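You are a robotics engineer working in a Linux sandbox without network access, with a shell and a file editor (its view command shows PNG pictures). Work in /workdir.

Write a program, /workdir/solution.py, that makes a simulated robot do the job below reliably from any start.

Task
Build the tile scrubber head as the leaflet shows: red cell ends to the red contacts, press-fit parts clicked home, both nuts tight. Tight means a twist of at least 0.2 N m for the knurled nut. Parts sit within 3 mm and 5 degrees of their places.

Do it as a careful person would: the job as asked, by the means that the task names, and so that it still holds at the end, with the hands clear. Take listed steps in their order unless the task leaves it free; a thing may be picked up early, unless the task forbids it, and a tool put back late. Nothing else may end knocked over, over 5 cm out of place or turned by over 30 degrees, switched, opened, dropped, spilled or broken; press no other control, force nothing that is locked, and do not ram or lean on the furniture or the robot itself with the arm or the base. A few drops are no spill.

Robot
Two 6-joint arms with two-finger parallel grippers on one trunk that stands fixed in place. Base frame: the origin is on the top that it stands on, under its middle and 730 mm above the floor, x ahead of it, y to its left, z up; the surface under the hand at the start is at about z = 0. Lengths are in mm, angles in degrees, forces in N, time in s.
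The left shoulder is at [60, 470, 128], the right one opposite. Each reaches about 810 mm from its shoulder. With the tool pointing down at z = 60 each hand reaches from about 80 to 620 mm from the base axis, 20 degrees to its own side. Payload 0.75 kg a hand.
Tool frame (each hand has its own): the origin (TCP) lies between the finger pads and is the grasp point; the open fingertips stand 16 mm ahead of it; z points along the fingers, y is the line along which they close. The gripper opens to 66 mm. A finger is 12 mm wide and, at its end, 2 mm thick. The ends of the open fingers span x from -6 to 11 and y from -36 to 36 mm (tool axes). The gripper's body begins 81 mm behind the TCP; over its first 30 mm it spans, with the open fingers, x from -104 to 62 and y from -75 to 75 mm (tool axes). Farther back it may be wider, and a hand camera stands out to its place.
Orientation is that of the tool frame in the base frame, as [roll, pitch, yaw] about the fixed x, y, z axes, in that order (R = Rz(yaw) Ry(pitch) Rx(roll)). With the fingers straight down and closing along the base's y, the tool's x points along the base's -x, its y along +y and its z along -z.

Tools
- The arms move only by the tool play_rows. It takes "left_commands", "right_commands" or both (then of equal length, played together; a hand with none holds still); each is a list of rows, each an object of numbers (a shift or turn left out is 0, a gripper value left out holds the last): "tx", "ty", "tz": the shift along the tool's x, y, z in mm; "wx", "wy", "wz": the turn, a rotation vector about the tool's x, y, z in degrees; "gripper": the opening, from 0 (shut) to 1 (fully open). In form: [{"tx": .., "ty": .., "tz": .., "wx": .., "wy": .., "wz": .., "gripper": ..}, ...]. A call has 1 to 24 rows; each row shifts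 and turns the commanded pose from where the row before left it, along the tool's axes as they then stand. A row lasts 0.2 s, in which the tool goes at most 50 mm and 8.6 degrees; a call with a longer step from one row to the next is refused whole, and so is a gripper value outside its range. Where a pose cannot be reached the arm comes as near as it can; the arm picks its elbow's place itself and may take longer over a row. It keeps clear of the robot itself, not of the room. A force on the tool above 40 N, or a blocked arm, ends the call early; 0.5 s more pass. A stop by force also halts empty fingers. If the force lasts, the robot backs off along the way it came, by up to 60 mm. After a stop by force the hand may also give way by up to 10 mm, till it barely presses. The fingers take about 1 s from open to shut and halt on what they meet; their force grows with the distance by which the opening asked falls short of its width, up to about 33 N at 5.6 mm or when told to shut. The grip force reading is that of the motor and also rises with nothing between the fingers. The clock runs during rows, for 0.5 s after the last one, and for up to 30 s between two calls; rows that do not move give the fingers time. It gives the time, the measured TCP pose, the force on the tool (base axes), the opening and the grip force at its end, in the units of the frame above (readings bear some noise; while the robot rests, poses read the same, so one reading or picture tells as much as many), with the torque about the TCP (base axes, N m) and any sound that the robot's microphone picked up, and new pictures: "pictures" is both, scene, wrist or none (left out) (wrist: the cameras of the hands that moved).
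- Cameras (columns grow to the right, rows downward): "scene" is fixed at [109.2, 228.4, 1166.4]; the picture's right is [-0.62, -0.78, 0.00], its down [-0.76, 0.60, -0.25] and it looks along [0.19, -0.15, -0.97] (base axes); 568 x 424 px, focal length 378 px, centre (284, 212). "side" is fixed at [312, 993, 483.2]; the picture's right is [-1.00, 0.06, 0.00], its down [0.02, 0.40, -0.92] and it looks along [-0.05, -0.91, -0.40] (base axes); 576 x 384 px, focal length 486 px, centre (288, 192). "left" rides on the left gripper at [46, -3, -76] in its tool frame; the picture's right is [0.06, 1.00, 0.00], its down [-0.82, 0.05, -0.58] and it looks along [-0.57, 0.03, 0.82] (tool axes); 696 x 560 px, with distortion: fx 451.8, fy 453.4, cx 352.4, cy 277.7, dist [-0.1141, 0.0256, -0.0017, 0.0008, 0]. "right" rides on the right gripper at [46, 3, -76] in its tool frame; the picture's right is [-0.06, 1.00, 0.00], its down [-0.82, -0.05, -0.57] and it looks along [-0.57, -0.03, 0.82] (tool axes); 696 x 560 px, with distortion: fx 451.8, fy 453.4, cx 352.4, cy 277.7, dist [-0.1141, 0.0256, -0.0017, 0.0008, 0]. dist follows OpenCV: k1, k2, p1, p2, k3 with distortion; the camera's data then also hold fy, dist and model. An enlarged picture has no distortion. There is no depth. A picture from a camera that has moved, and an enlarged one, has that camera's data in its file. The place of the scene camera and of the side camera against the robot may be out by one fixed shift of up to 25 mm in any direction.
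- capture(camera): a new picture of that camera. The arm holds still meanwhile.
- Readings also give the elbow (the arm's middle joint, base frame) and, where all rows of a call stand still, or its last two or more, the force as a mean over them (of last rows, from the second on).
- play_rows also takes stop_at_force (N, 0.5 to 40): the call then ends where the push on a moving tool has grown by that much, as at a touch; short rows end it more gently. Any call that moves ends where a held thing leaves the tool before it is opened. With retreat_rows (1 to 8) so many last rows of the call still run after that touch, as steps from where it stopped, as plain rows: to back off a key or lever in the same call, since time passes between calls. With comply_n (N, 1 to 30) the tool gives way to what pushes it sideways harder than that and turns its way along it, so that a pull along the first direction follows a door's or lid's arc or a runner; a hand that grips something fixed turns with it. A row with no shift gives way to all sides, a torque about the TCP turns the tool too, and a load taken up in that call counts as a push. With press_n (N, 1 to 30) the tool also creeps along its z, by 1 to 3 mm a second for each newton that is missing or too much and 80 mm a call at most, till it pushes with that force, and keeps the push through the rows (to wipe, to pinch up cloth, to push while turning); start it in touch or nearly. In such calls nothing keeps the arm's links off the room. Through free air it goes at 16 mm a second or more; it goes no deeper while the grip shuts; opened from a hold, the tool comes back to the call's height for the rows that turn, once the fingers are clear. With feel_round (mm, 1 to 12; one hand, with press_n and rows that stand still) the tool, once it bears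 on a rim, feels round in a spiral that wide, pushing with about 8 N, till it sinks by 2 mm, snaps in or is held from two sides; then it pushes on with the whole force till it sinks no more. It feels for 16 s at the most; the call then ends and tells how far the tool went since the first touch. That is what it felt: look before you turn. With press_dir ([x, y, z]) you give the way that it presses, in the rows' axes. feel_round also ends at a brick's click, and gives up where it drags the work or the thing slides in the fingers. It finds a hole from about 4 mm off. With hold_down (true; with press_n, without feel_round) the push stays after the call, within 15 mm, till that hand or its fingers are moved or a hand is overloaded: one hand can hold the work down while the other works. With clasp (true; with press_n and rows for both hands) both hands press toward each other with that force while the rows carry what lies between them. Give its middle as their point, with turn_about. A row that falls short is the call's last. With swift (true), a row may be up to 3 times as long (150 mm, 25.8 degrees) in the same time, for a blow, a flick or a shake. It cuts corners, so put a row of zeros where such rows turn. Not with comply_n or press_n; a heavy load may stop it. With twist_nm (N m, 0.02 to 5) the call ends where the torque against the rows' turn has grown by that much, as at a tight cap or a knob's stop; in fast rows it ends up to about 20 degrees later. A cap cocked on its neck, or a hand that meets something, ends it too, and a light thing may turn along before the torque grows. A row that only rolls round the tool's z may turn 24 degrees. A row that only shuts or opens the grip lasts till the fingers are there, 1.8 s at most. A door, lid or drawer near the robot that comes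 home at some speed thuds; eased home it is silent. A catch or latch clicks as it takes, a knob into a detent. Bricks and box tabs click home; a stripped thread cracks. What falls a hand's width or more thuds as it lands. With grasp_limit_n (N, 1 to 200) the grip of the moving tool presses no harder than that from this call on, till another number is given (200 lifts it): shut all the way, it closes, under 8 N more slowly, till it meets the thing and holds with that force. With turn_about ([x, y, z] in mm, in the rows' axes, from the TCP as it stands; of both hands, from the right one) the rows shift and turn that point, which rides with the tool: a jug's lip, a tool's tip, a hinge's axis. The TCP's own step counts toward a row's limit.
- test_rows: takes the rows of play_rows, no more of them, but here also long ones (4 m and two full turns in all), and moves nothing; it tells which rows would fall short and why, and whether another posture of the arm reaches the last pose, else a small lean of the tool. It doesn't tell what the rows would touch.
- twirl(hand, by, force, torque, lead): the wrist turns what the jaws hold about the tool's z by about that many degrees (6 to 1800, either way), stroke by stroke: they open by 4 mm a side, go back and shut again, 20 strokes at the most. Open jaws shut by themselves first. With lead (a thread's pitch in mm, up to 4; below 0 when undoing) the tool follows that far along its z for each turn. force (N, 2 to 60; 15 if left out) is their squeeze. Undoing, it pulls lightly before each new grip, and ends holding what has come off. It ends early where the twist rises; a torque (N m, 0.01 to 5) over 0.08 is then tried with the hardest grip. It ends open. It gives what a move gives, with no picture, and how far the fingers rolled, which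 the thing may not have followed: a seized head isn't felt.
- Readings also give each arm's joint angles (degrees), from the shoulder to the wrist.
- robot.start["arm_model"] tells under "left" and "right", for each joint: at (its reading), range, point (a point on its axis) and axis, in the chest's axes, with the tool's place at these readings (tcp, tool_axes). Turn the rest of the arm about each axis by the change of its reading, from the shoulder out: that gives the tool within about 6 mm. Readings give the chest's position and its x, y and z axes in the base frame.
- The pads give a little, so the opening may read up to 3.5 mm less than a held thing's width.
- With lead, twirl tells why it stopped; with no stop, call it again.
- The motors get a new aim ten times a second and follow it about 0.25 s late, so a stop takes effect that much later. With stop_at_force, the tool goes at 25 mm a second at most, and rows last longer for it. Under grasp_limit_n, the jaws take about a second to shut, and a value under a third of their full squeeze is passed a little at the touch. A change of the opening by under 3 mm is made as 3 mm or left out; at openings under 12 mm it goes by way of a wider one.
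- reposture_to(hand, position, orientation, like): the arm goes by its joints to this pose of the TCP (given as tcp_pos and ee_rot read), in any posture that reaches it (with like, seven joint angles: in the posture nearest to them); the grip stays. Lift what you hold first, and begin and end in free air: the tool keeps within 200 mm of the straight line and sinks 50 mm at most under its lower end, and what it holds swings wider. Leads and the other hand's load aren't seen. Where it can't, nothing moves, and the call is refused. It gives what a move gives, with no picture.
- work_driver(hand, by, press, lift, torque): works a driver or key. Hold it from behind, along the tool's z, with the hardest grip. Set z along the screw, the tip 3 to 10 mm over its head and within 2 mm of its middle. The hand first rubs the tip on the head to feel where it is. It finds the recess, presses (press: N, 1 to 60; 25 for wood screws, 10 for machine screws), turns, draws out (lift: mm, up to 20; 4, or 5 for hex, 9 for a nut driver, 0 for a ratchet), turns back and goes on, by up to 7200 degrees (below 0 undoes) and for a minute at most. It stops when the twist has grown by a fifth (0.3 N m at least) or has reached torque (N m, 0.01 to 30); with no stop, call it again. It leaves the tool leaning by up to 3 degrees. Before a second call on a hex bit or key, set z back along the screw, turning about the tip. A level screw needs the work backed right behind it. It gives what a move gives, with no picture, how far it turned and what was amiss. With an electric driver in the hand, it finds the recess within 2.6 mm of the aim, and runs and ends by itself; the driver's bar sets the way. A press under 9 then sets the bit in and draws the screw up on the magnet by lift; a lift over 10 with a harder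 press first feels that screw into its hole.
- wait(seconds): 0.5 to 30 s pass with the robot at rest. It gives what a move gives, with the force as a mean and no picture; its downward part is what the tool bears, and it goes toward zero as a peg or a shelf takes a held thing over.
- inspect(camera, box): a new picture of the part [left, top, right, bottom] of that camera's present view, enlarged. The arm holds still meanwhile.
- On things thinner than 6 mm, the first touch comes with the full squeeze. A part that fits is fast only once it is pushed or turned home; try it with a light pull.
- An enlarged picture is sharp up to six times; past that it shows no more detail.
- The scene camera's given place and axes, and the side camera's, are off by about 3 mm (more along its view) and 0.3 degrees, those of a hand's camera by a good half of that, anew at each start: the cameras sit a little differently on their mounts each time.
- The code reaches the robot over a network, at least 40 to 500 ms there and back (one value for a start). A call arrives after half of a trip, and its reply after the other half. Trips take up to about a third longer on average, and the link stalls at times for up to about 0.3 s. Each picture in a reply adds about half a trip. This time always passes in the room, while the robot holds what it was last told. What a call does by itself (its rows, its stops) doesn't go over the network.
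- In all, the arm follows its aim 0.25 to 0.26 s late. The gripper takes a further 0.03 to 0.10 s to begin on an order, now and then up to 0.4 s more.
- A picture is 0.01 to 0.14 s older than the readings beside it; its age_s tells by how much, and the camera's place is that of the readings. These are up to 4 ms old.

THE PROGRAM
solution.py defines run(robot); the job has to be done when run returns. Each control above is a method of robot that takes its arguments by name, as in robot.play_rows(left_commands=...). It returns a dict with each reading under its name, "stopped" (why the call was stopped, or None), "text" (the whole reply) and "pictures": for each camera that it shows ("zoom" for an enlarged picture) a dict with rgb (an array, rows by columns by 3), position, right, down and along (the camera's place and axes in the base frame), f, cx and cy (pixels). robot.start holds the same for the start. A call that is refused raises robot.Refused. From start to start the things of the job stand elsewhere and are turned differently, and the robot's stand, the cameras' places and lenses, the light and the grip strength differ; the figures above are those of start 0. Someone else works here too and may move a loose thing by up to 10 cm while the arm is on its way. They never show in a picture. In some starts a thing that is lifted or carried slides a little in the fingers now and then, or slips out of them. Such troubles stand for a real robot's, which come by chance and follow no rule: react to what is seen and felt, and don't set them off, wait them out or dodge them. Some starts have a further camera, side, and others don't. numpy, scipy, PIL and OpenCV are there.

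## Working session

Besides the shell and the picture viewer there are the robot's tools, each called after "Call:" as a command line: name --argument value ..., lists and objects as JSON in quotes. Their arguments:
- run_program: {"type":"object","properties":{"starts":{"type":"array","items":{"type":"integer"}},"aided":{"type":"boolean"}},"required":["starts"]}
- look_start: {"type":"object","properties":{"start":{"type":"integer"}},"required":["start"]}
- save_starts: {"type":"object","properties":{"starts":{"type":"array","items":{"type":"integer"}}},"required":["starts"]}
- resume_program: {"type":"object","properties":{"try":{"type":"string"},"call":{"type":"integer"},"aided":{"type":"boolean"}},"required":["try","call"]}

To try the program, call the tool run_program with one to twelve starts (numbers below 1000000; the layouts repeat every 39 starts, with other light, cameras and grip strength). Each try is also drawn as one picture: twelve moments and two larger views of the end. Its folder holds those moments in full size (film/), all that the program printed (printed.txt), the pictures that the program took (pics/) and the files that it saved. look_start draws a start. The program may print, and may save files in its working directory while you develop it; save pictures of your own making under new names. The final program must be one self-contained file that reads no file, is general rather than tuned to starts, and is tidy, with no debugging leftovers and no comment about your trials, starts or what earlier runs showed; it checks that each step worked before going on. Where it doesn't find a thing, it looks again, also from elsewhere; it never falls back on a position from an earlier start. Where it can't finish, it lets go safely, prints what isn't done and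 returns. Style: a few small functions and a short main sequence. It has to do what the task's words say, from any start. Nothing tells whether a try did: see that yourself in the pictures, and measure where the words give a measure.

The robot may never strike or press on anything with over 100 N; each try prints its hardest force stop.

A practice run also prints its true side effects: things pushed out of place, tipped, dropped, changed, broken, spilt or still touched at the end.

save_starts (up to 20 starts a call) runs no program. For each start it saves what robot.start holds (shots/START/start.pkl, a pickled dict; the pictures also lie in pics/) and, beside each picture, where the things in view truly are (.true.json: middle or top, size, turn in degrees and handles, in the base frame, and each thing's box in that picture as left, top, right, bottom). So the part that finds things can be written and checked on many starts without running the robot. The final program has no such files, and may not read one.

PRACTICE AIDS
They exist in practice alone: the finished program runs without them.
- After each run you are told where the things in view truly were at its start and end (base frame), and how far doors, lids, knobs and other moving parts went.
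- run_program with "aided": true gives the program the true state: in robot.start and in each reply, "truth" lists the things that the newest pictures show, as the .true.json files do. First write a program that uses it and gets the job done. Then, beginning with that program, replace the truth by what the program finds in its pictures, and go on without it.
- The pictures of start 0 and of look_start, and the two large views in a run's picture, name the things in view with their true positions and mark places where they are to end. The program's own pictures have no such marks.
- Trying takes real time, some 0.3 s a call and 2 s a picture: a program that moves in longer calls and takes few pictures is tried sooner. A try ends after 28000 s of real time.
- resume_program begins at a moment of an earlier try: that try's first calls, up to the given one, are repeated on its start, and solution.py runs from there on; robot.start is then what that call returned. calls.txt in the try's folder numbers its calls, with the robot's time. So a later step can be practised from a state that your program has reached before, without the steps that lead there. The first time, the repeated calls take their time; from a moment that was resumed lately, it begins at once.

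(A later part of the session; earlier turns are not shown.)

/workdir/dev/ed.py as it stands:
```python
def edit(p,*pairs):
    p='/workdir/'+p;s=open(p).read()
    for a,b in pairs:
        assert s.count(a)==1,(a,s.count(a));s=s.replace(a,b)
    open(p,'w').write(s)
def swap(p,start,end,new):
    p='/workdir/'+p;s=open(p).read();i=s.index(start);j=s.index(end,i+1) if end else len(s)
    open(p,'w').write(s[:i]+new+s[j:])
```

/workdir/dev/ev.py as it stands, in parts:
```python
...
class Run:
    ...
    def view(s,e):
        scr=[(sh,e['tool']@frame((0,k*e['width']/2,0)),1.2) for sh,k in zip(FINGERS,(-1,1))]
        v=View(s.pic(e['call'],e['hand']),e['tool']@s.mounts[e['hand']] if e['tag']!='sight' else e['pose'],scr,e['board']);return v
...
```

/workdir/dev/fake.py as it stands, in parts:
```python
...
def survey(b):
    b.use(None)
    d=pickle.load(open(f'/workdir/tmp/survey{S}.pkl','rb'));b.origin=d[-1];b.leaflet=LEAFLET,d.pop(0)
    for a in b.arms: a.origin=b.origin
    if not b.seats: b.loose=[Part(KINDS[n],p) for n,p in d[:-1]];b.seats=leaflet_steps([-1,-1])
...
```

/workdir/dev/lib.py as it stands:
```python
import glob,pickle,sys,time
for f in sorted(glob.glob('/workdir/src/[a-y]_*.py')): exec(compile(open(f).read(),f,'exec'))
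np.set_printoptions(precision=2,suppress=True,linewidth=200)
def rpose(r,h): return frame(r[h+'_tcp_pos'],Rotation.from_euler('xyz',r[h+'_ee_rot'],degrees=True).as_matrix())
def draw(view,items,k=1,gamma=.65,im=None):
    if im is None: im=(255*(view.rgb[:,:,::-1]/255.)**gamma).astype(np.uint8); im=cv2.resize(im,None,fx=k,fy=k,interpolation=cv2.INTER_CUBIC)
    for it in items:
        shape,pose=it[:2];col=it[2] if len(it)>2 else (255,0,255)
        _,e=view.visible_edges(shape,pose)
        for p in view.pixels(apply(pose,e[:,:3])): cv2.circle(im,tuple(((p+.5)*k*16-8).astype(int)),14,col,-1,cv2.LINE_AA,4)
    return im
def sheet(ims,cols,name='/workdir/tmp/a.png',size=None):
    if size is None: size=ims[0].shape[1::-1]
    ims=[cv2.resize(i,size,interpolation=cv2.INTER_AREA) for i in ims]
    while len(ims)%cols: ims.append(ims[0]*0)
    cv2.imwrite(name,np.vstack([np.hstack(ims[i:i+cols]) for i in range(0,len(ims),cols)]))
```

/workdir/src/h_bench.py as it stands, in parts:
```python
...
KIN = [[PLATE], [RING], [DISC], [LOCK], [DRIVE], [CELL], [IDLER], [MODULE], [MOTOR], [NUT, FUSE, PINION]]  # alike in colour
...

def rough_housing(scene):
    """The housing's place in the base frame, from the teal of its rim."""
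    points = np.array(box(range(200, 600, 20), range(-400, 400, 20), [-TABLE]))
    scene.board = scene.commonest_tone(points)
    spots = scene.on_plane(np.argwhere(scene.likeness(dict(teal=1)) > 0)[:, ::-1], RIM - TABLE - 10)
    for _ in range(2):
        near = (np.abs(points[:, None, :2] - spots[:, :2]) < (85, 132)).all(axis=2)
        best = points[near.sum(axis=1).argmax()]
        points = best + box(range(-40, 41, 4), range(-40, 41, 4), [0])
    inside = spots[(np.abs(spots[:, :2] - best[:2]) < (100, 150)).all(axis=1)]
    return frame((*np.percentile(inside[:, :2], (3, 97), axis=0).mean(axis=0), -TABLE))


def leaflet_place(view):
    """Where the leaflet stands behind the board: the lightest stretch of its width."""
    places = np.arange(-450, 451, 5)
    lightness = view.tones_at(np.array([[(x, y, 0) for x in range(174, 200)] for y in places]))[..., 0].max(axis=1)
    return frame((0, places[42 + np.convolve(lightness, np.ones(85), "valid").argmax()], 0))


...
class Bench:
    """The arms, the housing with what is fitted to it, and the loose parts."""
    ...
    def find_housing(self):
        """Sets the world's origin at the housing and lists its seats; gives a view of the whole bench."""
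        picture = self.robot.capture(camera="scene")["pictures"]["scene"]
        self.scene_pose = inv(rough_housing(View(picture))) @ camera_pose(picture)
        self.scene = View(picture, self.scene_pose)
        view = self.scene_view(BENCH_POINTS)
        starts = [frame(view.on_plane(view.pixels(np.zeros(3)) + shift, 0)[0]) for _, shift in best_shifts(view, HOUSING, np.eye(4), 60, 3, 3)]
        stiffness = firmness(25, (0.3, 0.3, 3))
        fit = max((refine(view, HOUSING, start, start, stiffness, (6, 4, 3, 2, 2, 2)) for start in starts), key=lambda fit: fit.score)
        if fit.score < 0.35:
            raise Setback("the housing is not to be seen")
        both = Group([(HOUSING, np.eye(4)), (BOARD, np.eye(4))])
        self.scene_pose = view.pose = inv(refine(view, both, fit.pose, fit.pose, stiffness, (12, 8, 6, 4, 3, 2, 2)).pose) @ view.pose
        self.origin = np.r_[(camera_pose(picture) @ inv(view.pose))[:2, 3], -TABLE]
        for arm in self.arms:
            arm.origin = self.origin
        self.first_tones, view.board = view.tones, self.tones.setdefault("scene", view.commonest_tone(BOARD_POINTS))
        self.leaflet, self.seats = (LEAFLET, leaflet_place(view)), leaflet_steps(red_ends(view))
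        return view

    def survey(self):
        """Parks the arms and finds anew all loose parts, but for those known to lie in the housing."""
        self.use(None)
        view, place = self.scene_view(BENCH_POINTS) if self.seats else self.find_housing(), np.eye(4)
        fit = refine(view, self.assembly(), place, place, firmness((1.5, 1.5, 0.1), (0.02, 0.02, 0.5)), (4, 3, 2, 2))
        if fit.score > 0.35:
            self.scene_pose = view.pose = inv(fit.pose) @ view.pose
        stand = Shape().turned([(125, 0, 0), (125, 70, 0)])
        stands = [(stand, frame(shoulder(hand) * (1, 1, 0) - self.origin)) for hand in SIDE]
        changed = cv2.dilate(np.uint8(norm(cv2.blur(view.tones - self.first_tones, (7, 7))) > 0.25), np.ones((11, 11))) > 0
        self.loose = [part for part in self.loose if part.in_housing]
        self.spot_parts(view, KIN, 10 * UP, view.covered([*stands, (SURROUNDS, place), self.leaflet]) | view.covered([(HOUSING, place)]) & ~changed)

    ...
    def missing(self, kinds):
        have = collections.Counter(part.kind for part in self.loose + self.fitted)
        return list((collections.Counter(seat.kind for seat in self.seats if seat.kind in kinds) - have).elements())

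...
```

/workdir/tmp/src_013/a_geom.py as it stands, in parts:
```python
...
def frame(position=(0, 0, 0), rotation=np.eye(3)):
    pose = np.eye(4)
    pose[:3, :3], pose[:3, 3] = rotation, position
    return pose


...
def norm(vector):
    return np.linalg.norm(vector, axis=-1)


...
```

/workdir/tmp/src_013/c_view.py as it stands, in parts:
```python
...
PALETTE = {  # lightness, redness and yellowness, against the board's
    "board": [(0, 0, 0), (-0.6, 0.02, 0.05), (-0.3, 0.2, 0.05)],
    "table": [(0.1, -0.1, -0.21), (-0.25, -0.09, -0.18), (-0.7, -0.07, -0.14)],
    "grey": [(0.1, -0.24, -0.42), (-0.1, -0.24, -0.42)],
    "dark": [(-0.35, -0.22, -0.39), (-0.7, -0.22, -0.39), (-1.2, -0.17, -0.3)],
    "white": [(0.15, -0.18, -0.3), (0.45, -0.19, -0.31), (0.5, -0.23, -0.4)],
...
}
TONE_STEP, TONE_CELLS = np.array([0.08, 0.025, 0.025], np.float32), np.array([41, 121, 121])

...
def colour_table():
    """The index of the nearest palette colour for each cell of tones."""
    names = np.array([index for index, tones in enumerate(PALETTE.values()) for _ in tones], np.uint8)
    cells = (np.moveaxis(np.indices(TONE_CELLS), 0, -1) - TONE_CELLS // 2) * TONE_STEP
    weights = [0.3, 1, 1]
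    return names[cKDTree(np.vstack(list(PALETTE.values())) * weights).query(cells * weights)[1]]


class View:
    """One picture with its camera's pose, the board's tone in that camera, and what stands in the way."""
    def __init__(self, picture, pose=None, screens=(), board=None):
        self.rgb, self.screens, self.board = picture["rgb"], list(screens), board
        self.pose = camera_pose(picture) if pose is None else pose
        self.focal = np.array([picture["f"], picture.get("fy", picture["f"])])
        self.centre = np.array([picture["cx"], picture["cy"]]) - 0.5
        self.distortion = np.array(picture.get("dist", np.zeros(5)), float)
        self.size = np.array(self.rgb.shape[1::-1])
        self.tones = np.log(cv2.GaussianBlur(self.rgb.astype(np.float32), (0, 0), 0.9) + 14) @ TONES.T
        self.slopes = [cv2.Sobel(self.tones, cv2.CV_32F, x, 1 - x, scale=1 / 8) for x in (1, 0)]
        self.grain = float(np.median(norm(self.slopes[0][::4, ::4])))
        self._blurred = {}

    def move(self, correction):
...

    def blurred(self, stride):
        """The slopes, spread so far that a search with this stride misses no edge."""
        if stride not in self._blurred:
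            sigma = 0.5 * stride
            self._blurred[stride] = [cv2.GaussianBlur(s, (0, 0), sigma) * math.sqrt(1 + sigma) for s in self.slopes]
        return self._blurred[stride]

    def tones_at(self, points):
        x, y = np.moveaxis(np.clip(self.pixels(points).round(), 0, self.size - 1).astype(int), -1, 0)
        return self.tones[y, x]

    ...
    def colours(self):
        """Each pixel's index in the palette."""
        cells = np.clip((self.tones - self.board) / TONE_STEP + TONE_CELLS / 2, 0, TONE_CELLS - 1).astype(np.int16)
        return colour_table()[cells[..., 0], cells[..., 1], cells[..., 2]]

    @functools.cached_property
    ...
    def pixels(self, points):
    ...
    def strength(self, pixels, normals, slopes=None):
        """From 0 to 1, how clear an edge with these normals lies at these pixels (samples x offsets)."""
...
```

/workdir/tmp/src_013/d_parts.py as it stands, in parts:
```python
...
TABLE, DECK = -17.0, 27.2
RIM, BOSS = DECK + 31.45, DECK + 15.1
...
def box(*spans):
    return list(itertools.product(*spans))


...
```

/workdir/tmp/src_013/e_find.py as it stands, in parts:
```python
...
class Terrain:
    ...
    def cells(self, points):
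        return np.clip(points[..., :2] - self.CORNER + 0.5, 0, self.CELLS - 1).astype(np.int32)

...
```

```bash
cd /workdir && cat dev/ev.py; cat dev/tsurvey.py; cat dev/build.py
```

```text
exec(open('/workdir/dev/lib.py').read())
import json
KINDS={k.name:k for g in KIN for k in g}
class Run:
    def __init__(s,name):
        s.dir='/workdir/runs/%s_start%s'%tuple(name.split(':'));L=pickle.load(open(s.dir+'/log.pkl','rb'));s.__dict__.update(L)
    def pic(s,call,cam):
        p=dict(s.calls[call-1][2]['pictures'][cam]);k=sum(cam in c[2]['pictures'] for c in s.calls[:call-1])
        f=sorted((int(f.split('/')[-1].split('_')[0]),f) for f in glob.glob('%s/pics/*_%s.png'%(s.dir,cam)) if '/000_' not in f)[k][1];p['rgb']=cv2.imread(f)[:,:,::-1].copy();return p
    def view(s,e):
        scr=[(sh,e['tool']@frame((0,k*e['width']/2,0)),1.2) for sh,k in zip(FINGERS,(-1,1))]
        v=View(s.pic(e['call'],e['hand']),e['tool']@s.mounts[e['hand']] if e['tag']!='sight' else e['pose'],scr,e['board']);return v
    def assembly(s,e): return Group([(HOUSING,np.eye(4))]+[(KINDS[n].rough,p) for n,p in e['fitted']])
    def true_origin(s):
        c=[t for t in s.truth if t['name']=='battery cell'][0]['centre'];return np.array([round((c[0]+123-45)/50)*50+45,round((c[1]-60-5)/50)*50+5,17.])
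    def true(s,e,name,near):
        T=[t for t in s.calls[e['call']-1][2].get('truth',[]) if t['name']==name]
        if not T: return None
        t=dict(min(T,key=lambda t:norm(np.array(t['centre'])-s.true_origin()-near)));t['at']=np.array(t['centre'])-s.true_origin();return t
def crop(v,im,point,half,k):
    x,y=(v.pixels(point)*k).astype(int);h=int(half*k);im=np.pad(im,((2000,2000),(2000,2000),(0,0)));x,y=np.clip([x,y],-1000,2400)+2000
    return im[y-h:y+h,x-h:x+h].copy()
def show(specs,cols=4,size=400,tags=('sight','hold','seated'),full=False):
    ims=[]
    for spec in specs:
        name,calls=spec.rsplit(':',1);R=Run(name)
        for c in map(int,calls.split(',')):
            E=[e for e in R.events if e['call']==c and e['tag'] in tags] or [e for e in R.events if e['call']==c]
            e=E[-1];v=R.view(e);items=[(KINDS[n].shape,p) for n,p in e['items']]
            im=draw(v,items+([(R.assembly(e),np.eye(4),(0,255,0))] if e['tag']!='sight' and full else []),k=2)
            if items and not full:
                K=KINDS[e['items'][0][0]];m=apply(items[0][1],K.middle);im=crop(v,im,m,min(280,1.7*K.radius*v.scale_at(m)),2)
            im=cv2.resize(im,(size,size if not full else size*560//696),interpolation=cv2.INTER_AREA);cv2.putText(im,'%s:%d %s'%(name,c,e['tag']),(4,14),0,.5,(255,255,255));ims.append(im)
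    sheet(ims,cols)
if __name__=='__main__':
    a=[x for x in sys.argv[1:] if x!='full'];show(a,*((3,620) if 'full' in sys.argv else (5,360)),full='full' in sys.argv)
exec(open('/workdir/dev/lib.py').read())
class Stub:
    def __init__(s,L): s.start=L['start'];s.L=L
    def capture(s,camera): return s.L['park']
def enlarged(robot,scene,points): return robot.L['mosaic']
Bench.use=lambda b,a:None
SC=[];_loc=locate
def locate(view,kind,*a,**k):
    r=_loc(view,kind,*a,**k);SC.extend((kind,f,f.merit) for f in r);return r
def bench_of(s):
    L=pickle.load(open(f'/workdir/runs/010_start{s}/log.pkl','rb'))
    b=Bench(Stub(L));b.survey();return b,L
if __name__=='__main__':
  for s in map(int,sys.argv[1:]):
    SC.clear();t=time.time();b,L=bench_of(s);print('start',s,'origin',b.origin,'%.1fs'%(time.time()-t),'missing',[k.name for g in KIN for k in b.missing(g)],[int(x.pose[2,1]) for x in b.seats[3:5]],'leaflet',b.leaflet[1][1,3])
    tr=L['start']['truth'];D=[]
    for T in tr:
        c=[p for p in b.loose if p.kind.name.split()[-1] in T['name'] and p.kind.name.split()[0] in T['name']]
        if not c: print('  none for',T['name']);continue
        p=min(c,key=lambda p:norm(p.middle+b.origin-T['centre']));D.append((T,p,p.middle+b.origin-T['centre']))
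    m=np.median([d for *_,d in D],axis=0)
    for T,p,d in D:
        tl=tilt_of(p.pose)-(90 if p.kind is CELL else 0)
        if p.kind is not CELL and norm(d-m*[1,1,0])>4 or p.kind is not CELL and abs(tl-T['tilt'])>4: print('  ',T['name'],d-m*[1,1,0],'tilt %.0f true %.0f'%(tl,T['tilt']),p.middle)
        if 0 and abs(tl-T['tilt'])>4: print('  ',T['name'],d-m*[1,1,0],'tilt %.0f true %.0f'%(tl,T['tilt']),p.middle)
    good=[(m_,f.score,k.name) for k,f,m_ in SC if any(p.kind is k and norm((p.middle-apply(f.pose,k.middle))[:2])<8 for p in b.loose)]
    bad=[(m_,f.score,k.name) for k,f,m_ in SC if not any(norm((p.middle-apply(f.pose,k.middle))[:2])<k.radius+10 and any(p.kind in g and k in g for g in KIN) for p in b.loose)]
    f=lambda l:' '.join('%s m%.2f s%.2f'%(n[-6:],a,b_) for a,b_,n in l)
    print('   weakest',f(sorted(good)[:2]),'|',f(sorted(good,key=lambda x:x[1])[:2]),'| false',f(sorted(bad)[-2:]))
    pickle.dump([b.leaflet[1]]+[(p.kind.name,p.pose) for p in b.loose]+[b.origin],open(f'/workdir/tmp/survey{s}.pkl','wb'))
"""build.py [final] | build.py "{start:[seat indices]}" [extra.py]"""
import glob,sys,pickle,numpy as np
parts=[open(f).read().strip('\n') for f in sorted(glob.glob('/workdir/src/[a-z]_*.py'))]
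s='\n\n\n'.join(parts)+'\n'
if sys.argv[1]!='final':
    keys={}
    for f in glob.glob('/workdir/shots/*/start.pkl'):
        r=pickle.load(open(f,'rb'));keys[int(f.split('/')[-2])]=[float(x) for x in np.r_[r['left_tcp_pos'],r['right_tcp_pos'],r['pictures']['scene']['position']]]
    plan=eval(sys.argv[1])
    s+='\nKEYS=%r\nPLAN=%r\nKEEP_GOING=%r;TRIES=%d\n'%({k:v for k,v in keys.items() if k in plan},plan,bool(plan),3 if plan else 6)+open('/workdir/dev/hooks.py').read()
    for f in sys.argv[2:]: s+='\n'+open(f).read()
compile(s,'solution.py','exec');open('/workdir/solution.py','w').write(s);print(len(s.splitlines()),'lines')
```

View /workdir/runs/014_start15/scene_15.png

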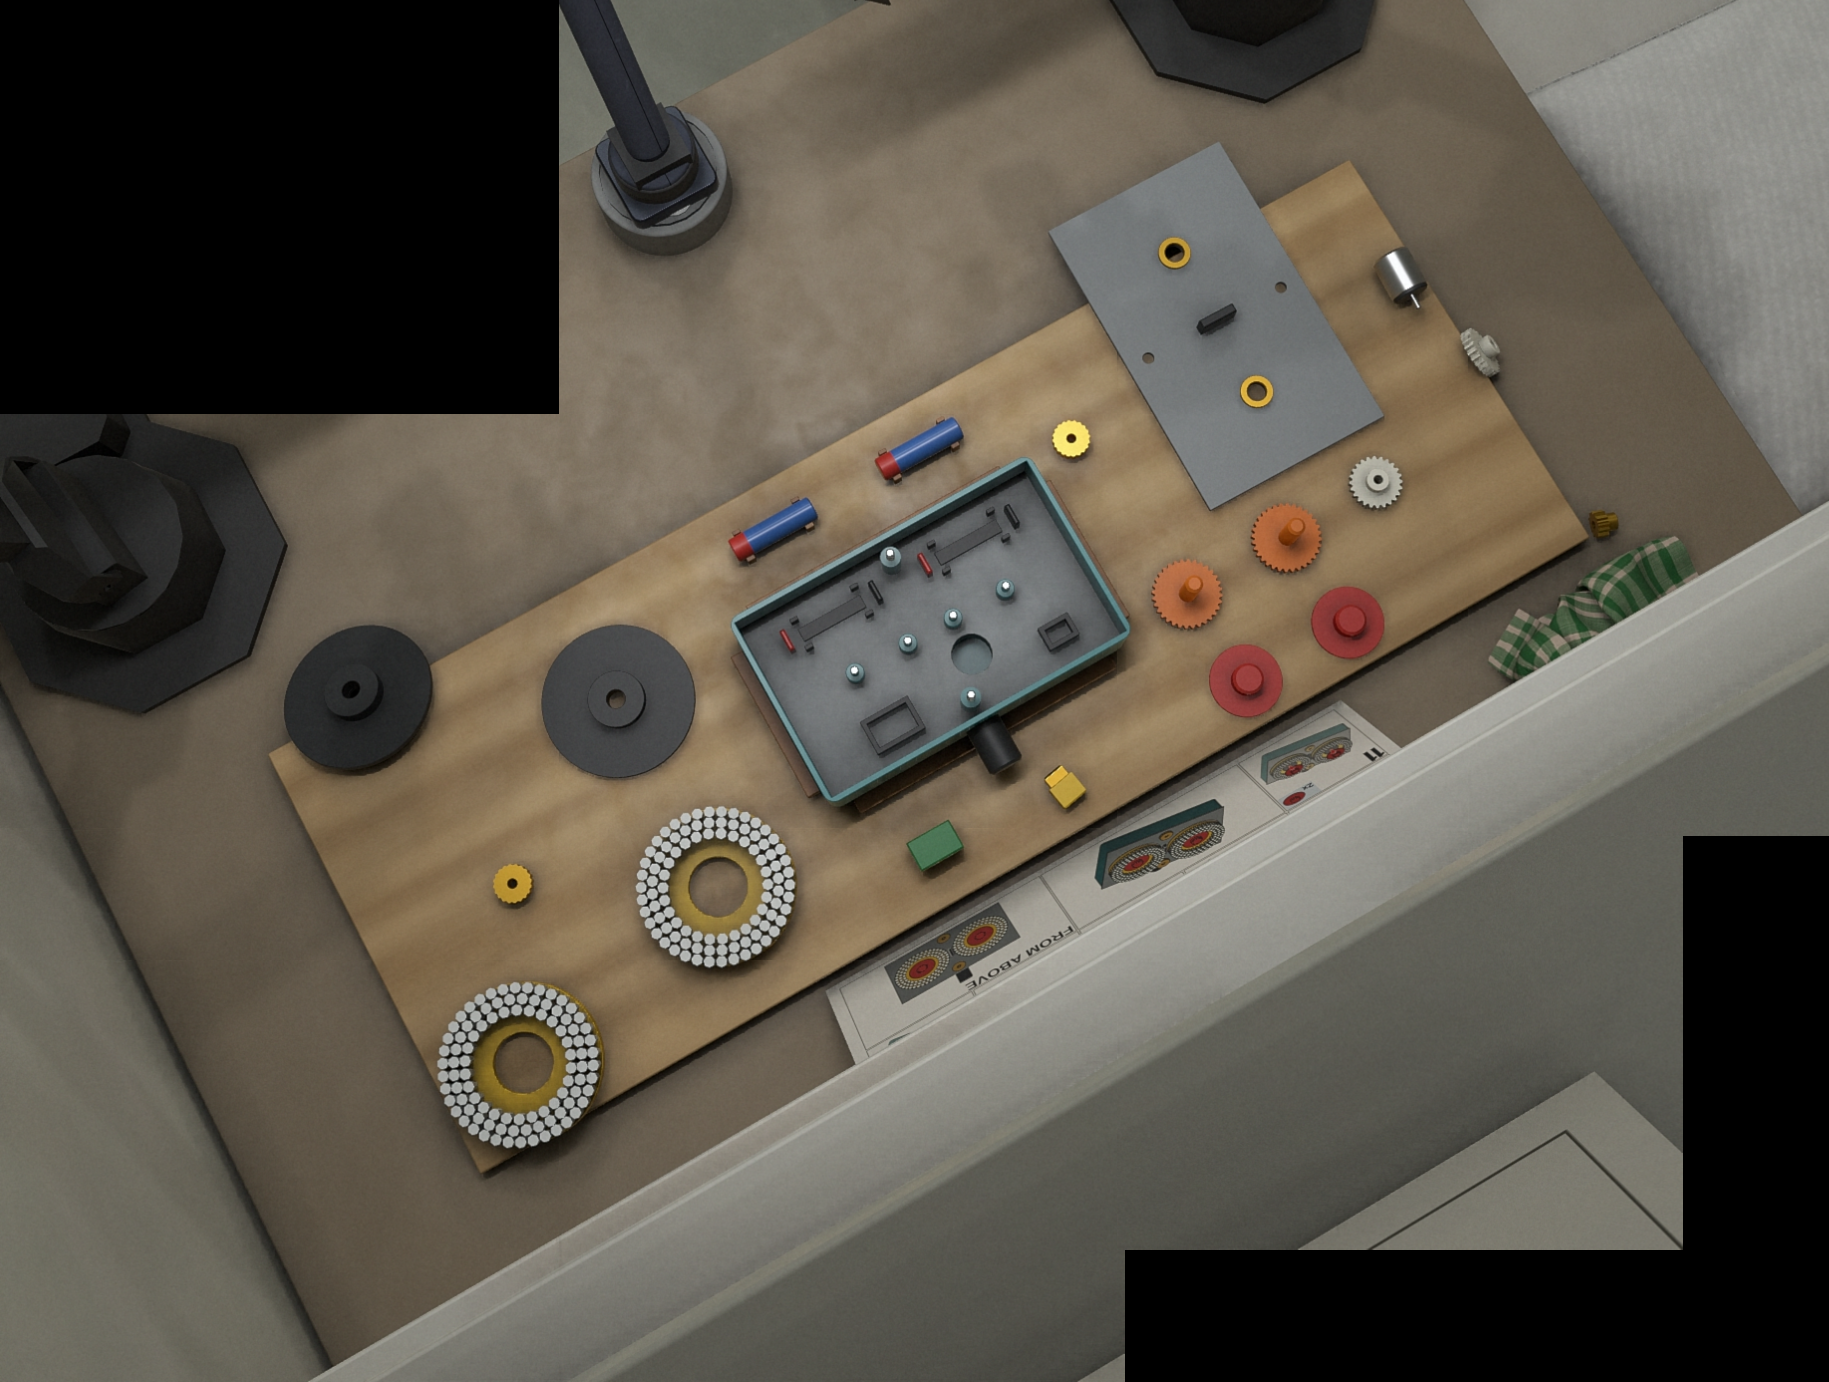

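```bash
cd /workdir && cat runs/014_start13/printed.txt | head; tail -5 runs/014_start13/calls.txt | cut -c1-200; head -20 runs/014_start15/trace.txt | cut -c1-200; cat dev/lib.py | head -40; sed -n 130,230p src/c_view.py
```

```text
11 12.0 s inspect
12 12.7 s inspect
13 13.3 s inspect
14 14.0 s inspect
15 14.6 s inspect
  15    5.5 SETBACK in survey the housing is not to be seen
  28    5.5 SETBACK in survey the housing is not to be seen
  29    5.5 SETBACK in survey OpenCV(4.12.0) /io/opencv/modules/calib3d/src/undistort.dispatch.cpp:347: error: (-215:Ass
  29    5.5 ERROR picture))) @ camera_pose(picture)
                          ~~~~~~~~~~~~~^^^^^^^^^^^^^^^
  File "solution.py", line 1376, in rough_housing
    spots = scene.on_plane(np.argwhere(scene.likeness(dict(teal=1)) > 0)[:, ::-1], RIM - TABLE - 10)
  File "solution.py", line 370, in on_plane
    flat = cv2.undistortPoints(((np.reshape(pixels, (-1, 1, 2)) - self.centre) / self.focal), np.eye(3), self.distortion)
cv2.error: OpenCV(4.12.0) /io/opencv/modules/calib3d/src/undistort.dispatch.cpp:347: error: (-215:Assertion failed) CV_IS_MAT(_src) && CV_IS_MAT(_dst) && (_src->rows == 1 || _src->cols == 1) && (_dst-


  42    5.5 SETBACK in survey the housing is not to be seen
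  55    5.5 SETBACK in survey the housing is not to be seen
  68    5.5 SETBACK in survey the housing is not to be seen
  68    5.5 GAVE UP
  68    5.5 END cpu 11 wall 203 [[[-0.2, -2.5, -0.75, -0.2, -0.27, -0.22], [0.2, -0.25, 0.05, 0.2, 0.27, 0.22]], [[-0.2, -2.5, -0.75, -0.2, -0.27, -0.22], [0.2, -0.25, 0.05, 0.2, 0.27, 0.22]]]
import glob,pickle,sys,time
for f in sorted(glob.glob('/workdir/src/[a-y]_*.py')): exec(compile(open(f).read(),f,'exec'))
np.set_printoptions(precision=2,suppress=True,linewidth=200)
def rpose(r,h): return frame(r[h+'_tcp_pos'],Rotation.from_euler('xyz',r[h+'_ee_rot'],degrees=True).as_matrix())
def draw(view,items,k=1,gamma=.65,im=None):
    if im is None: im=(255*(view.rgb[:,:,::-1]/255.)**gamma).astype(np.uint8); im=cv2.resize(im,None,fx=k,fy=k,interpolation=cv2.INTER_CUBIC)
    for it in items:
        shape,pose=it[:2];col=it[2] if len(it)>2 else (255,0,255)
        _,e=view.visible_edges(shape,pose)
        for p in view.pixels(apply(pose,e[:,:3])): cv2.circle(im,tuple(((p+.5)*k*16-8).astype(int)),14,col,-1,cv2.LINE_AA,4)
    return im
def sheet(ims,cols,name='/workdir/tmp/a.png',size=None):
    if size is None: size=ims[0].shape[1::-1]
    ims=[cv2.resize(i,size,interpolation=cv2.INTER_AREA) for i in ims]
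    while len(ims)%cols: ims.append(ims[0]*0)
    cv2.imwrite(name,np.vstack([np.hstack(ims[i:i+cols]) for i in range(0,len(ims),cols)]))

    def trace(self, edges, pose):
        """World points, pixels and picture normals of edge samples."""
        points = apply(pose, edges[:, :3])
        pixels = self.pixels(points)
        along = unit(self.pixels(points + 0.2 * edges[:, 3:6] @ pose[:3, :3].T) - pixels)
        return points, pixels, along[:, ::-1] * [1, -1]

    def strength(self, pixels, normals, slopes=None):
        """From 0 to 1, how clear an edge with these normals lies at these pixels (samples x offsets)."""
        grid = pixels.astype(np.float32)
        gx, gy = (cv2.remap(s, grid, None, cv2.INTER_LINEAR) for s in slopes or self.slopes)
        nx, ny = normals[:, 0, None, None].astype(np.float32), normals[:, 1, None, None].astype(np.float32)
        across, along = norm(gx * nx + gy * ny), norm(gx * ny - gy * nx)
        clear = np.maximum(across - 0.9 * along - 0.5 * self.grain, 0)
        return clear / (clear + 0.02 + self.grain)

    def match(self, pixels, normals, reach):
        """Offset along each normal to the best edge within reach, and that edge's strength."""
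        offsets = np.arange(-math.ceil(reach) - 1, math.ceil(reach) + 1.1, 0.5 if reach < 6 else 1.0)
        profile = self.strength(pixels[:, None] + offsets[:, None] * normals[:, None], normals)
        before, middle, after = profile[:, :-2], profile[:, 1:-1], profile[:, 2:]
        peaks = middle * ((middle >= before) & (middle > after))
        best = np.argmax(peaks * np.exp(-0.5 * (offsets[1:-1] / (0.6 * reach)) ** 2), axis=1)
        before, middle, after, peak = (a[np.arange(len(best)), best] for a in (before, middle, after, peaks))
        vertex = np.clip(0.5 * (before - after) / np.minimum(before - 2 * middle + after, -1e-6), -0.5, 0.5)
        return offsets[1:-1][best] + vertex * (offsets[1] - offsets[0]), peak

    def pull(self, points, normals, pivot):
        """How far each edge sample moves along its normal for each unit of a `nudged` step about pivot."""
        pixels = self.pixels(points)
        shift = np.stack([((self.pixels(points + 0.1 * axis) - pixels) * normals).sum(1) * 10 for axis in np.eye(3)], 1)
        return np.c_[shift, np.radians(np.cross(points - pivot, shift))]


def fill(canvas, pixels, value):
    cv2.fillConvexPoly(canvas, cv2.convexHull((pixels * 8).astype(np.int32)), value, shift=3)


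def camera_pose(picture):
    axes = np.column_stack([picture["right"], picture["down"], picture["along"]])
    return frame(picture["position"], Rotation.from_matrix(axes).as_matrix())


class Fit:
    """A shape's pose in a picture, the share and the length (mm) of its edges that agree, and their information matrix."""

    def __init__(self, pose, score=0.0, evidence=-1e3, information=np.zeros((6, 6))):
        self.pose, self.score, self.evidence, self.information = pose, score, evidence, information


def refine(view, shape, pose, prior, stiffness, reaches=(8, 5, 3, 2, 2)):
    """Pulls a pose onto the picture's edges; stiffness is the information matrix of the prior pose."""
    for reach in reaches:
        _, edges = view.visible_edges(shape, pose)
        if len(edges) < 12:
            return Fit(pose)
        points, pixels, normals = view.trace(edges, pose)
        offsets, strength = view.match(pixels, normals, reach)
        pull, step, off = view.pull(points, normals, pose[:3, 3]), np.zeros(6), gap(prior, pose)
        for width in (0.6 * reach, 0.4 * reach, 0.3 * reach):
            weight = edges[:, 6] * strength / (1 + ((offsets - pull @ step) / width) ** 2) ** 2
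            information = (pull.T * weight) @ pull / max(1.0, 0.15 * reach ** 2)
            drive = (pull.T * weight) @ offsets / max(1.0, 0.15 * reach ** 2)
            step = np.linalg.solve(information + stiffness, drive - stiffness @ off)
        pose = nudged(pose, step)
    agreement = strength * np.exp(-0.5 * ((offsets - pull @ step) / 1.2) ** 2)
    cell = max(2.0, shape.spacing * view.scale_at(pose[:3, 3]))
    _, index, crowd = np.unique((pixels // cell) @ [1, 4096], return_inverse=True, return_counts=True)
    evidence = ((agreement - 0.25) / crowd[index]).sum() * cell / view.scale_at(pose[:3, 3])
    return Fit(pose, float(np.average(agreement, weights=edges[:, 6])), evidence, information)


def firmness(shift, angle):
    """Information matrix for these standard deviations, in mm and degrees."""
    return np.diag(1 / np.r_[np.broadcast_to(shift, 3), np.broadcast_to(angle, 3)].astype(float) ** 2)


def best_shifts(view, shape, pose, reach, stride, count=1):
    """Scores and pixel shifts of the best places for the shape's edges within reach pixels."""
    _, edges = view.visible_edges(shape, pose)
    if len(edges) < 12:
        return []
    edges = edges[::max(1, len(edges) // 150)]
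    _, pixels, normals = view.trace(edges, pose)
    steps = np.arange(-(reach // stride), reach // stride + 1) * stride
    shifts = np.stack(np.meshgrid(steps, steps), -1).reshape(-1, 2)
    scores = edges[:, 6] @ view.strength(pixels[:, None] + shifts, normals, view.blurred(stride)) / edges[:, 6].sum()
    table = scores.reshape(len(steps), -1).astype(np.float32)
    peaks = np.flatnonzero(table == cv2.dilate(table, np.ones((3, 3))))
    return [(scores[i], shifts[i]) for i in peaks[np.argsort(-scores[peaks])][:count]]
```

```bash
cd /workdir && cat runs/014_start13/calls.txt | cut -c1-100; ls runs/014_start13/film | head -3; cat runs/014_start13/pics/005_zoom.json | head -c 600; echo; cat > tmp/rep.py <<'E'
exec(open('/workdir/dev/lib.py').read())
import json,resource
def load(f):
    p=json.load(open(f[:-4]+'.json'));p['rgb']=cv2.imread(f)[:,:,::-1].copy();return p
for s in (13,15):
    d=f'/workdir/runs/014_start{s}'
    p=load(d+'/pics/004_scene.png');print({k:v for k,v in p.items() if k!='rgb'})
E
python3 tmp/rep.py | cut -c1-500
```

```text
1 3.1 s reposture_to
2 5.9 s reposture_to
3 6.3 s capture
4 7.3 s inspect
5 8.0 s inspect
6 8.7 s inspect
7 9.4 s inspect
8 10.0 s inspect
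9 10.6 s inspect
10 11.3 s inspect
11 12.0 s inspect
12 12.7 s inspect
13 13.3 s inspect
14 14.0 s inspect
15 14.6 s inspect
00_0s.png
01_0s.png
02_6s.png
{"position": [545.1, -326.7, 1113.4], "right": [0.6397, 0.7686, 0.0], "down": [0.7311, -0.6085, -0.3086], "along": [-0.2372, 0.1974, -0.9512], "f": 1637.7, "cx": 777.7, "cy": 327.8, "age_s": 0.04}
{'position': [545.1, -326.7, 1113.4], 'right': [0.6397, 0.7686, 0.0], 'down': [0.7311, -0.6085, -0.3086], 'along': [-0.2372, 0.1974, -0.9512], 'f': 374.8, 'cx': 284.0, 'cy': 212.0, 'age_s': 0.03}
{'position': [578.4, -95.3, 1506.4], 'right': [0.4881, 0.8728, 0.0], 'down': [0.8581, -0.4798, -0.1829], 'along': [-0.1597, 0.0893, -0.9831], 'f': 535.4, 'cx': 284.0, 'cy': 212.0, 'age_s': 0.114}
```

View /workdir/runs/014_start13/scene_15.png

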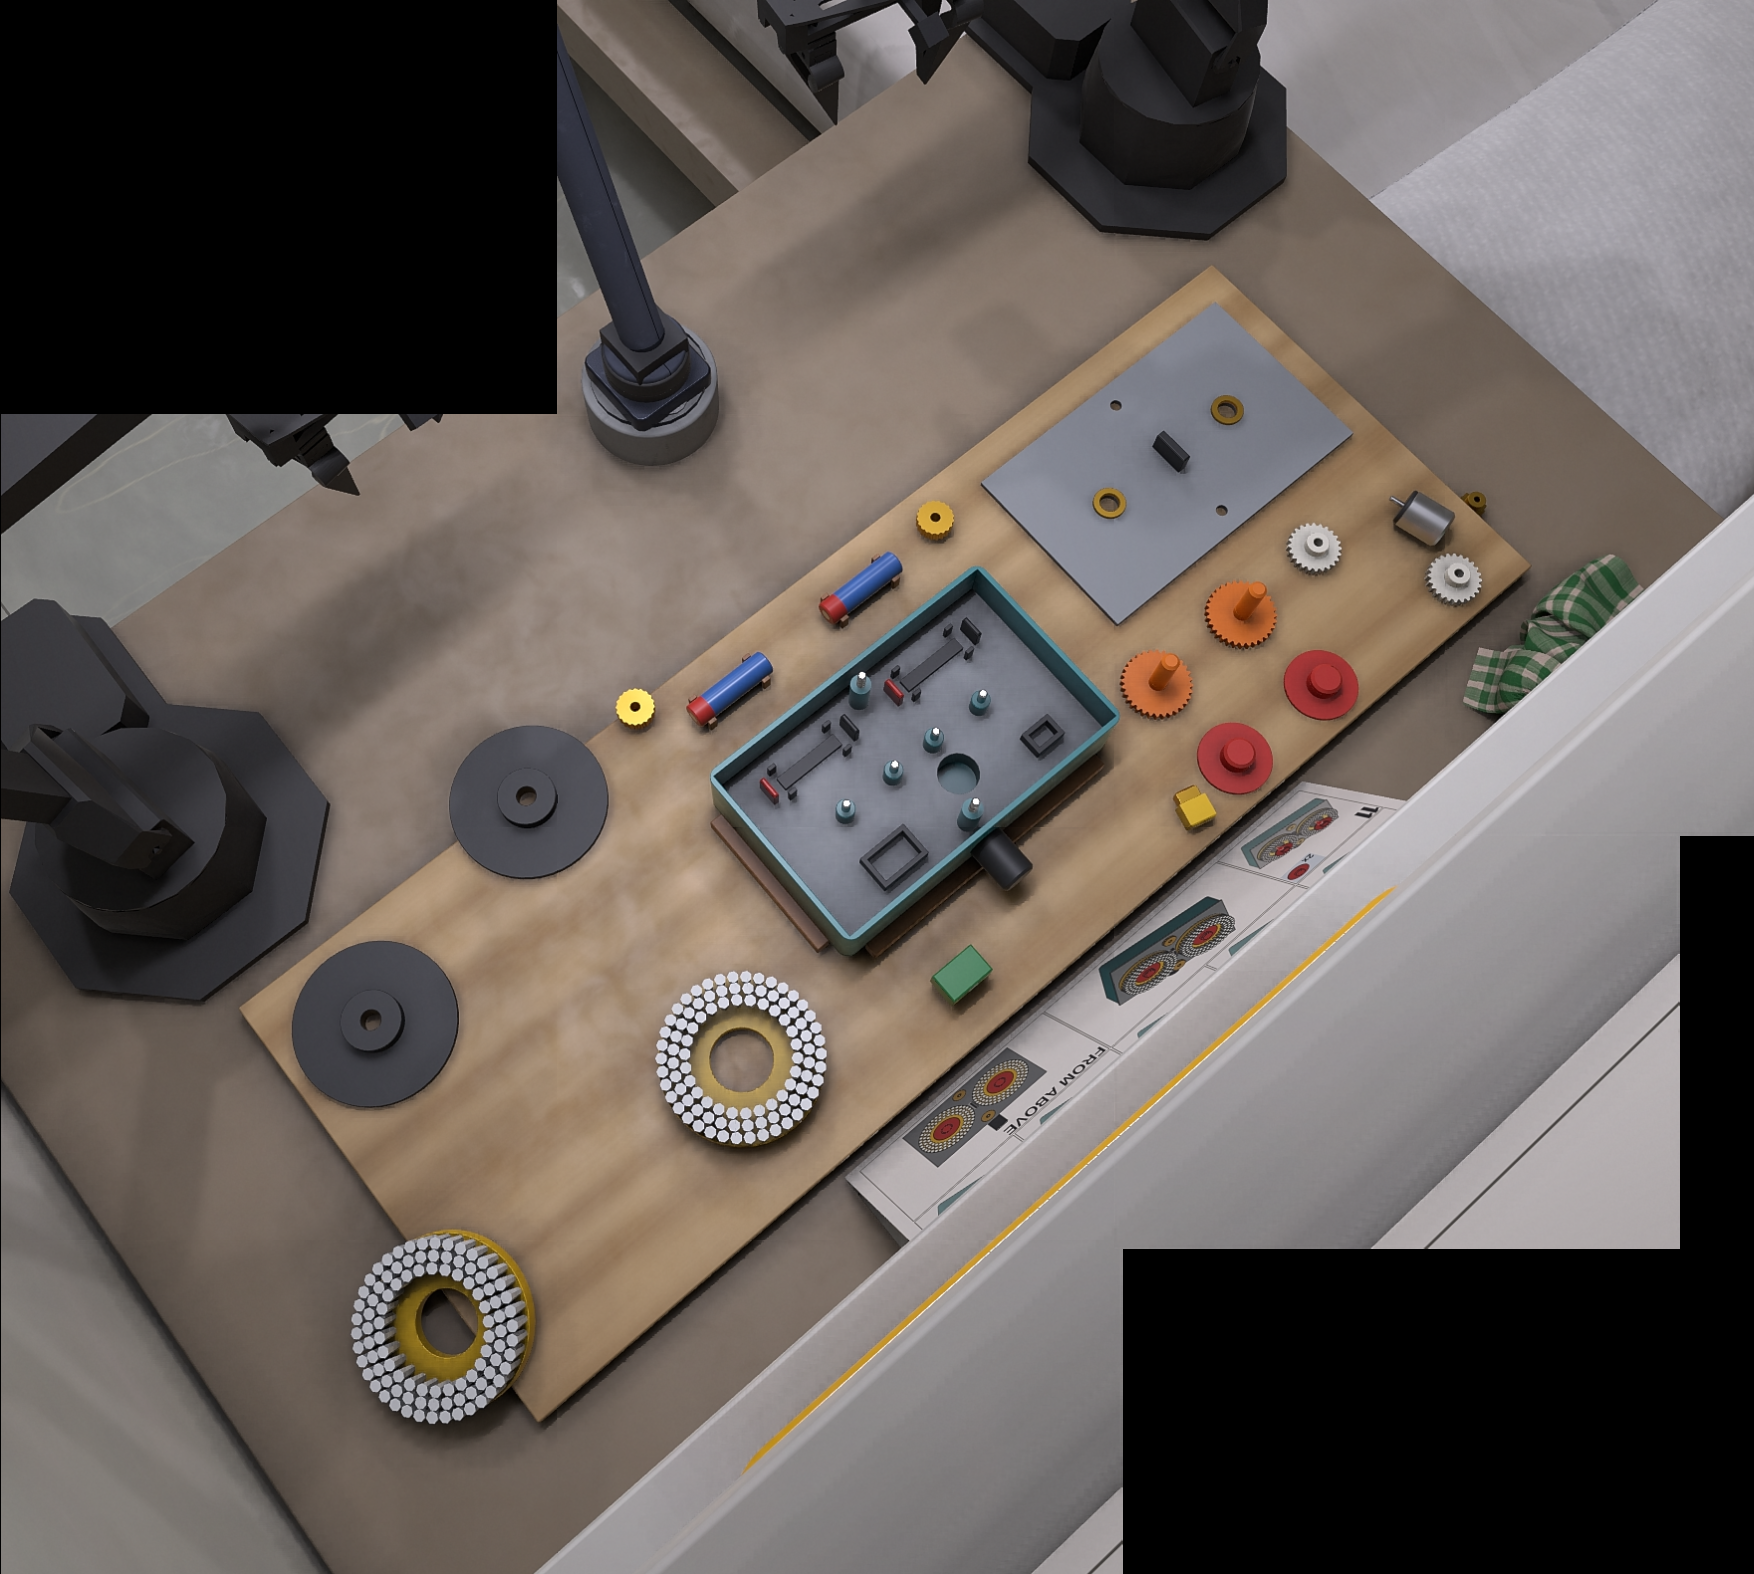

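```bash
cd /workdir && cat > dev/replay.py <<'E'
exec(open('/workdir/dev/lib.py').read())
import json,resource
def load(f):
    p=json.load(open(f[:-4]+'.json'));p['rgb']=cv2.imread(f)[:,:,::-1].copy();return p
class Replay:
    """first survey of a run, from its pictures"""
    def __init__(s,run,start):
        s.start=pickle.load(open(f'/workdir/shots/{start}/start.pkl','rb'));d=f'/workdir/runs/{run}_start{start}/pics/'
        s.scene=load(sorted(glob.glob(d+'*_scene.png'))[1]);s.zooms=[load(f) for f in sorted(glob.glob(d+'*_zoom.png'))[:16]];s.Refused=KeyError
    def capture(s,camera): return dict(pictures=dict(scene=s.scene))
    def inspect(s,camera,box):
        k=s.zooms[0]['f']/s.scene['f'];c=((s.scene['cx']-box[0])*k,(s.scene['cy']-box[1])*k)
        z=min(s.zooms,key=lambda z:abs(z['cx']-c[0])+abs(z['cy']-c[1]));return dict(pictures=dict(zoom=z))
Bench.use=lambda b,a:None
def mem(): return resource.getrusage(0).ru_maxrss//1024
if __name__=='__main__':
  for spec in sys.argv[1:]:
    run,s=spec.split(':');t=time.time();b=Bench(Replay(run,s))
    try: b.survey();print(spec,b.origin,'missing',[k.name for g in KIN for k in b.missing(g)],'%.0f s'%(time.time()-t),mem(),'MB')
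    except Exception as e: print(spec,'FAIL',e)
E
timeout 500 python3 dev/replay.py 014:13 2>&1 | tail -20 | cut -c1-250; timeout 500 python3 dev/replay.py 014:12 2>&1 | tail | cut -c1-250; ls runs/014_start13/pics/*zoom.png | wc -l
```

```text
014:13 [353.39 -45.52  17.  ] missing [] 23 s 457 MB
014:12 [393.23 -49.94  17.  ] missing [] 22 s 301 MB
12
```

```bash
cd /workdir && for s in 7 8 10 11 14 16 17 18 19; do echo $s; done | xargs -P2 -I{} sh -c 'timeout 500 python3 dev/replay.py 014:{} 2>&1 | tail -1 | cut -c1-250'; python3 -c "
import cv2,glob
for f in sorted(glob.glob('/workdir/runs/014_start*/scene_1?.png')): print(f[-22:],cv2.imread(f).shape)"; cat runs/014_start13/printed.txt | wc -c; free -m
```

```text
014:7 [390.88 -45.61  17.  ] missing [] 25 s 413 MB
014:8 [403.54  -1.23  17.  ] missing [] 27 s 439 MB
014:10 [399.49 -37.07  17.  ] missing [] 23 s 401 MB
014:11 [393.31   4.08  17.  ] missing [] 22 s 284 MB
014:14 [389.89   7.77  17.  ] missing [] 23 s 419 MB
014:16 [393.45   2.93  17.  ] missing [] 24 s 369 MB
014:17 [404.    12.13  17.  ] missing ['motor'] 25 s 435 MB
014:18 [395.4    6.08  17.  ] missing [] 27 s 449 MB
014:19 [395.11   2.78  17.  ] missing [] 27 s 444 MB
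4_start10/scene_14.png (1232, 1834, 3)
4_start11/scene_11.png (703, 1790, 3)
4_start12/scene_10.png (843, 1671, 3)
4_start13/scene_15.png (1574, 1754, 3)
4_start14/scene_15.png (1313, 1836, 3)
4_start15/scene_15.png (1382, 1829, 3)
4_start16/scene_13.png (1100, 1812, 3)
4_start17/scene_14.png (1392, 1831, 3)
4_start18/scene_15.png (1480, 1803, 3)
4_start19/scene_15.png (1452, 1811, 3)
14_start7/scene_13.png (1418, 1668, 3)
14_start8/scene_15.png (1508, 1714, 3)
0
               total        used        free      shared  buff/cache   available
Mem:            3984         360        3362          13         490        3623
Swap:              0           0           0
```

```bash
cd /workdir && cp -r src tmp/src_014b && cat > tmp/e1.py <<'E'
exec(open('/workdir/dev/ed.py').read())
swap('src/h_bench.py','def rough_housing(scene):','def leaflet_place(view):','''def rough_housing(scene):
    """The housing's place in the base frame: where its teal rim covers the least red."""
    places = np.array(box(range(220, 580, 5), range(-300, 300, 5), [-TABLE]))
    rim = np.array(box((-71, 71), range(-110, 111, 20), [RIM]) + box(range(-60, 61, 20), (-118, 118), [RIM]))
    return frame(places[sum(scene.tones_at(places + point)[:, 1] for point in rim).argmin()])


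''')
edit('src/c_view.py',('''        self._blurred = {}
''',''),('''    def blurred(self, stride):
        """The slopes, spread so far that a search with this stride misses no edge."""
        if stride not in self._blurred:
            sigma = 0.5 * stride
            self._blurred[stride] = [cv2.GaussianBlur(s, (0, 0), sigma) * math.sqrt(1 + sigma) for s in self.slopes]
        return self._blurred[stride]
''','''    def blurred(self, stride, low, high):
        """The slopes between two corners, spread so far that a search with this stride misses no edge."""
        window = slice(low[1], high[1]), slice(low[0], high[0])
        return [cv2.GaussianBlur(slope[window], (0, 0), stride / 2) * math.sqrt(1 + stride / 2) for slope in self.slopes]
'''),('''    scores = edges[:, 6] @ view.strength(pixels[:, None] + shifts, normals, view.blurred(stride)) / edges[:, 6].sum()
''','''    low, high = (pixels.min(axis=0) - reach - 5).clip(0).astype(int), (pixels.max(axis=0) + reach + 6).astype(int)
    scores = edges[:, 6] @ view.strength((pixels - low)[:, None] + shifts, normals, view.blurred(stride, low, high)) / edges[:, 6].sum()
'''))
E
cat dev/ed.py; python3 tmp/e1.py; grep -n "blurred" src/*.py dev/*.py | cut -c1-120; cat > tmp/rh.py <<'E'
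exec(open('/workdir/dev/lib.py').read())
for f in sorted(glob.glob('/workdir/shots/*/start.pkl'),key=lambda f:int(f.split('/')[-2])):
    r=pickle.load(open(f,'rb'));t=time.time();print(f.split('/')[-2],rough_housing(View(r['pictures']['scene']))[:2,3],end='; ')
print(time.time()-t)
E
python3 tmp/rh.py; for s in 13 15; do echo $s; done | xargs -P2 -I{} sh -c 'timeout 500 python3 dev/replay.py 014:{} 2>&1 | tail -1 | cut -c1-250'
```

```text
def edit(p,*pairs):
    p='/workdir/'+p;s=open(p).read()
    for a,b in pairs:
        assert s.count(a)==1,(a,s.count(a));s=s.replace(a,b)
    open(p,'w').write(s)
def swap(p,start,end,new):
    p='/workdir/'+p;s=open(p).read();i=s.index(start);j=s.index(end,i+1) if end else len(s)
    open(p,'w').write(s[:i]+new+s[j:])
src/c_view.py:48:    def blurred(self, stride, low, high):
src/c_view.py:215:    scores = edges[:, 6] @ view.strength((pixels - low)[:, None] + shifts, normals, view.blurred(strid
0 [390.   5.]; 1 [395. -40.]; 2 [390.  10.]; 3 [395.   5.]; 4 [400.  15.]; 5 [390.   0.]; 6 [400.   0.]; 7 [395. -45.]; 8 [410.  -5.]; 9 [405.  10.]; 10 [395. -35.]; 11 [395.   5.]; 12 [395. -50.]; 13 [355. -50.]; 14 [390.   5.]; 15 [395.  10.]; 16 [395.   5.]; 17 [405.  15.]; 18 [395.   5.]; 19 [395.   5.]; 0.02963733673095703
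014:15 [393.65  12.5   17.  ] missing [] 25 s 365 MB
014:13 [353.39 -45.53  17.  ] missing ['pinion'] 25 s 380 MB
```

```bash
cd /workdir && cat > tmp/e1.py <<'E'
exec(open('/workdir/dev/ed.py').read())
edit('src/c_view.py',('''        cells = np.clip((self.tones - self.board) / TONE_STEP + TONE_CELLS / 2, 0, TONE_CELLS - 1).astype(np.int16)
        return colour_table()[cells[..., 0], cells[..., 1], cells[..., 2]]
''','''        return colour_table()[tuple(np.uint8(np.clip((self.tones[..., k] - self.board[k]) / TONE_STEP[k] + count / 2, 0, count - 1))
                                    for k, count in enumerate(TONE_CELLS))]
'''),("np.array([41, 121, 121])","(41, 121, 121)"),
('''    cells = (np.moveaxis(np.indices(TONE_CELLS), 0, -1) - TONE_CELLS // 2) * TONE_STEP
    weights = [0.3, 1, 1]
    return names[cKDTree(np.vstack(list(PALETTE.values())) * weights).query(cells * weights)[1]]
''','''    cells, weights = np.moveaxis(np.indices(TONE_CELLS, np.int8), 0, -1), np.array([0.3, 1, 1])
    tree = cKDTree(np.vstack(list(PALETTE.values())) * weights)
    return np.array([names[tree.query((layer - np.floor_divide(TONE_CELLS, 2)) * TONE_STEP * weights)[1]] for layer in cells])
'''),('''    def tones_at(self, points):''','''    def coarse(self):
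        return cv2.resize(self.tones, self.size // 6, interpolation=cv2.INTER_AREA)

    def tones_at(self, points):'''))
edit('src/h_bench.py',("self.first_tones, view.board = view.tones,","self.first_tones, view.board = view.coarse(),"),
('''        changed = cv2.dilate(np.uint8(norm(cv2.blur(view.tones - self.first_tones, (7, 7))) > 0.25), np.ones((11, 11))) > 0
''','''        changed = cv2.resize(cv2.dilate(np.uint8(norm(view.coarse() - self.first_tones) > 0.25), np.ones((3, 3))), view.size) > 0
'''))
E
python3 tmp/e1.py; python3 tmp/mem.py; grep -n "TONE_CELLS" src/*.py | cut -c1-60
```

```text
base 101 101
loaded 115 115
__init__ 130 130
best_shifts 136 148
__init__ 235 235
best_shifts 232 259
covered 268 278
seeds 289 340
149 340
src/c_view.py:17:TONE_STEP, TONE_CELLS = np.array([0.08, 0.0
src/c_view.py:24:    cells, weights = np.moveaxis(np.indices
src/c_view.py:26:    return np.array([names[tree.query((laye
src/c_view.py:70:                                    for k, 
```

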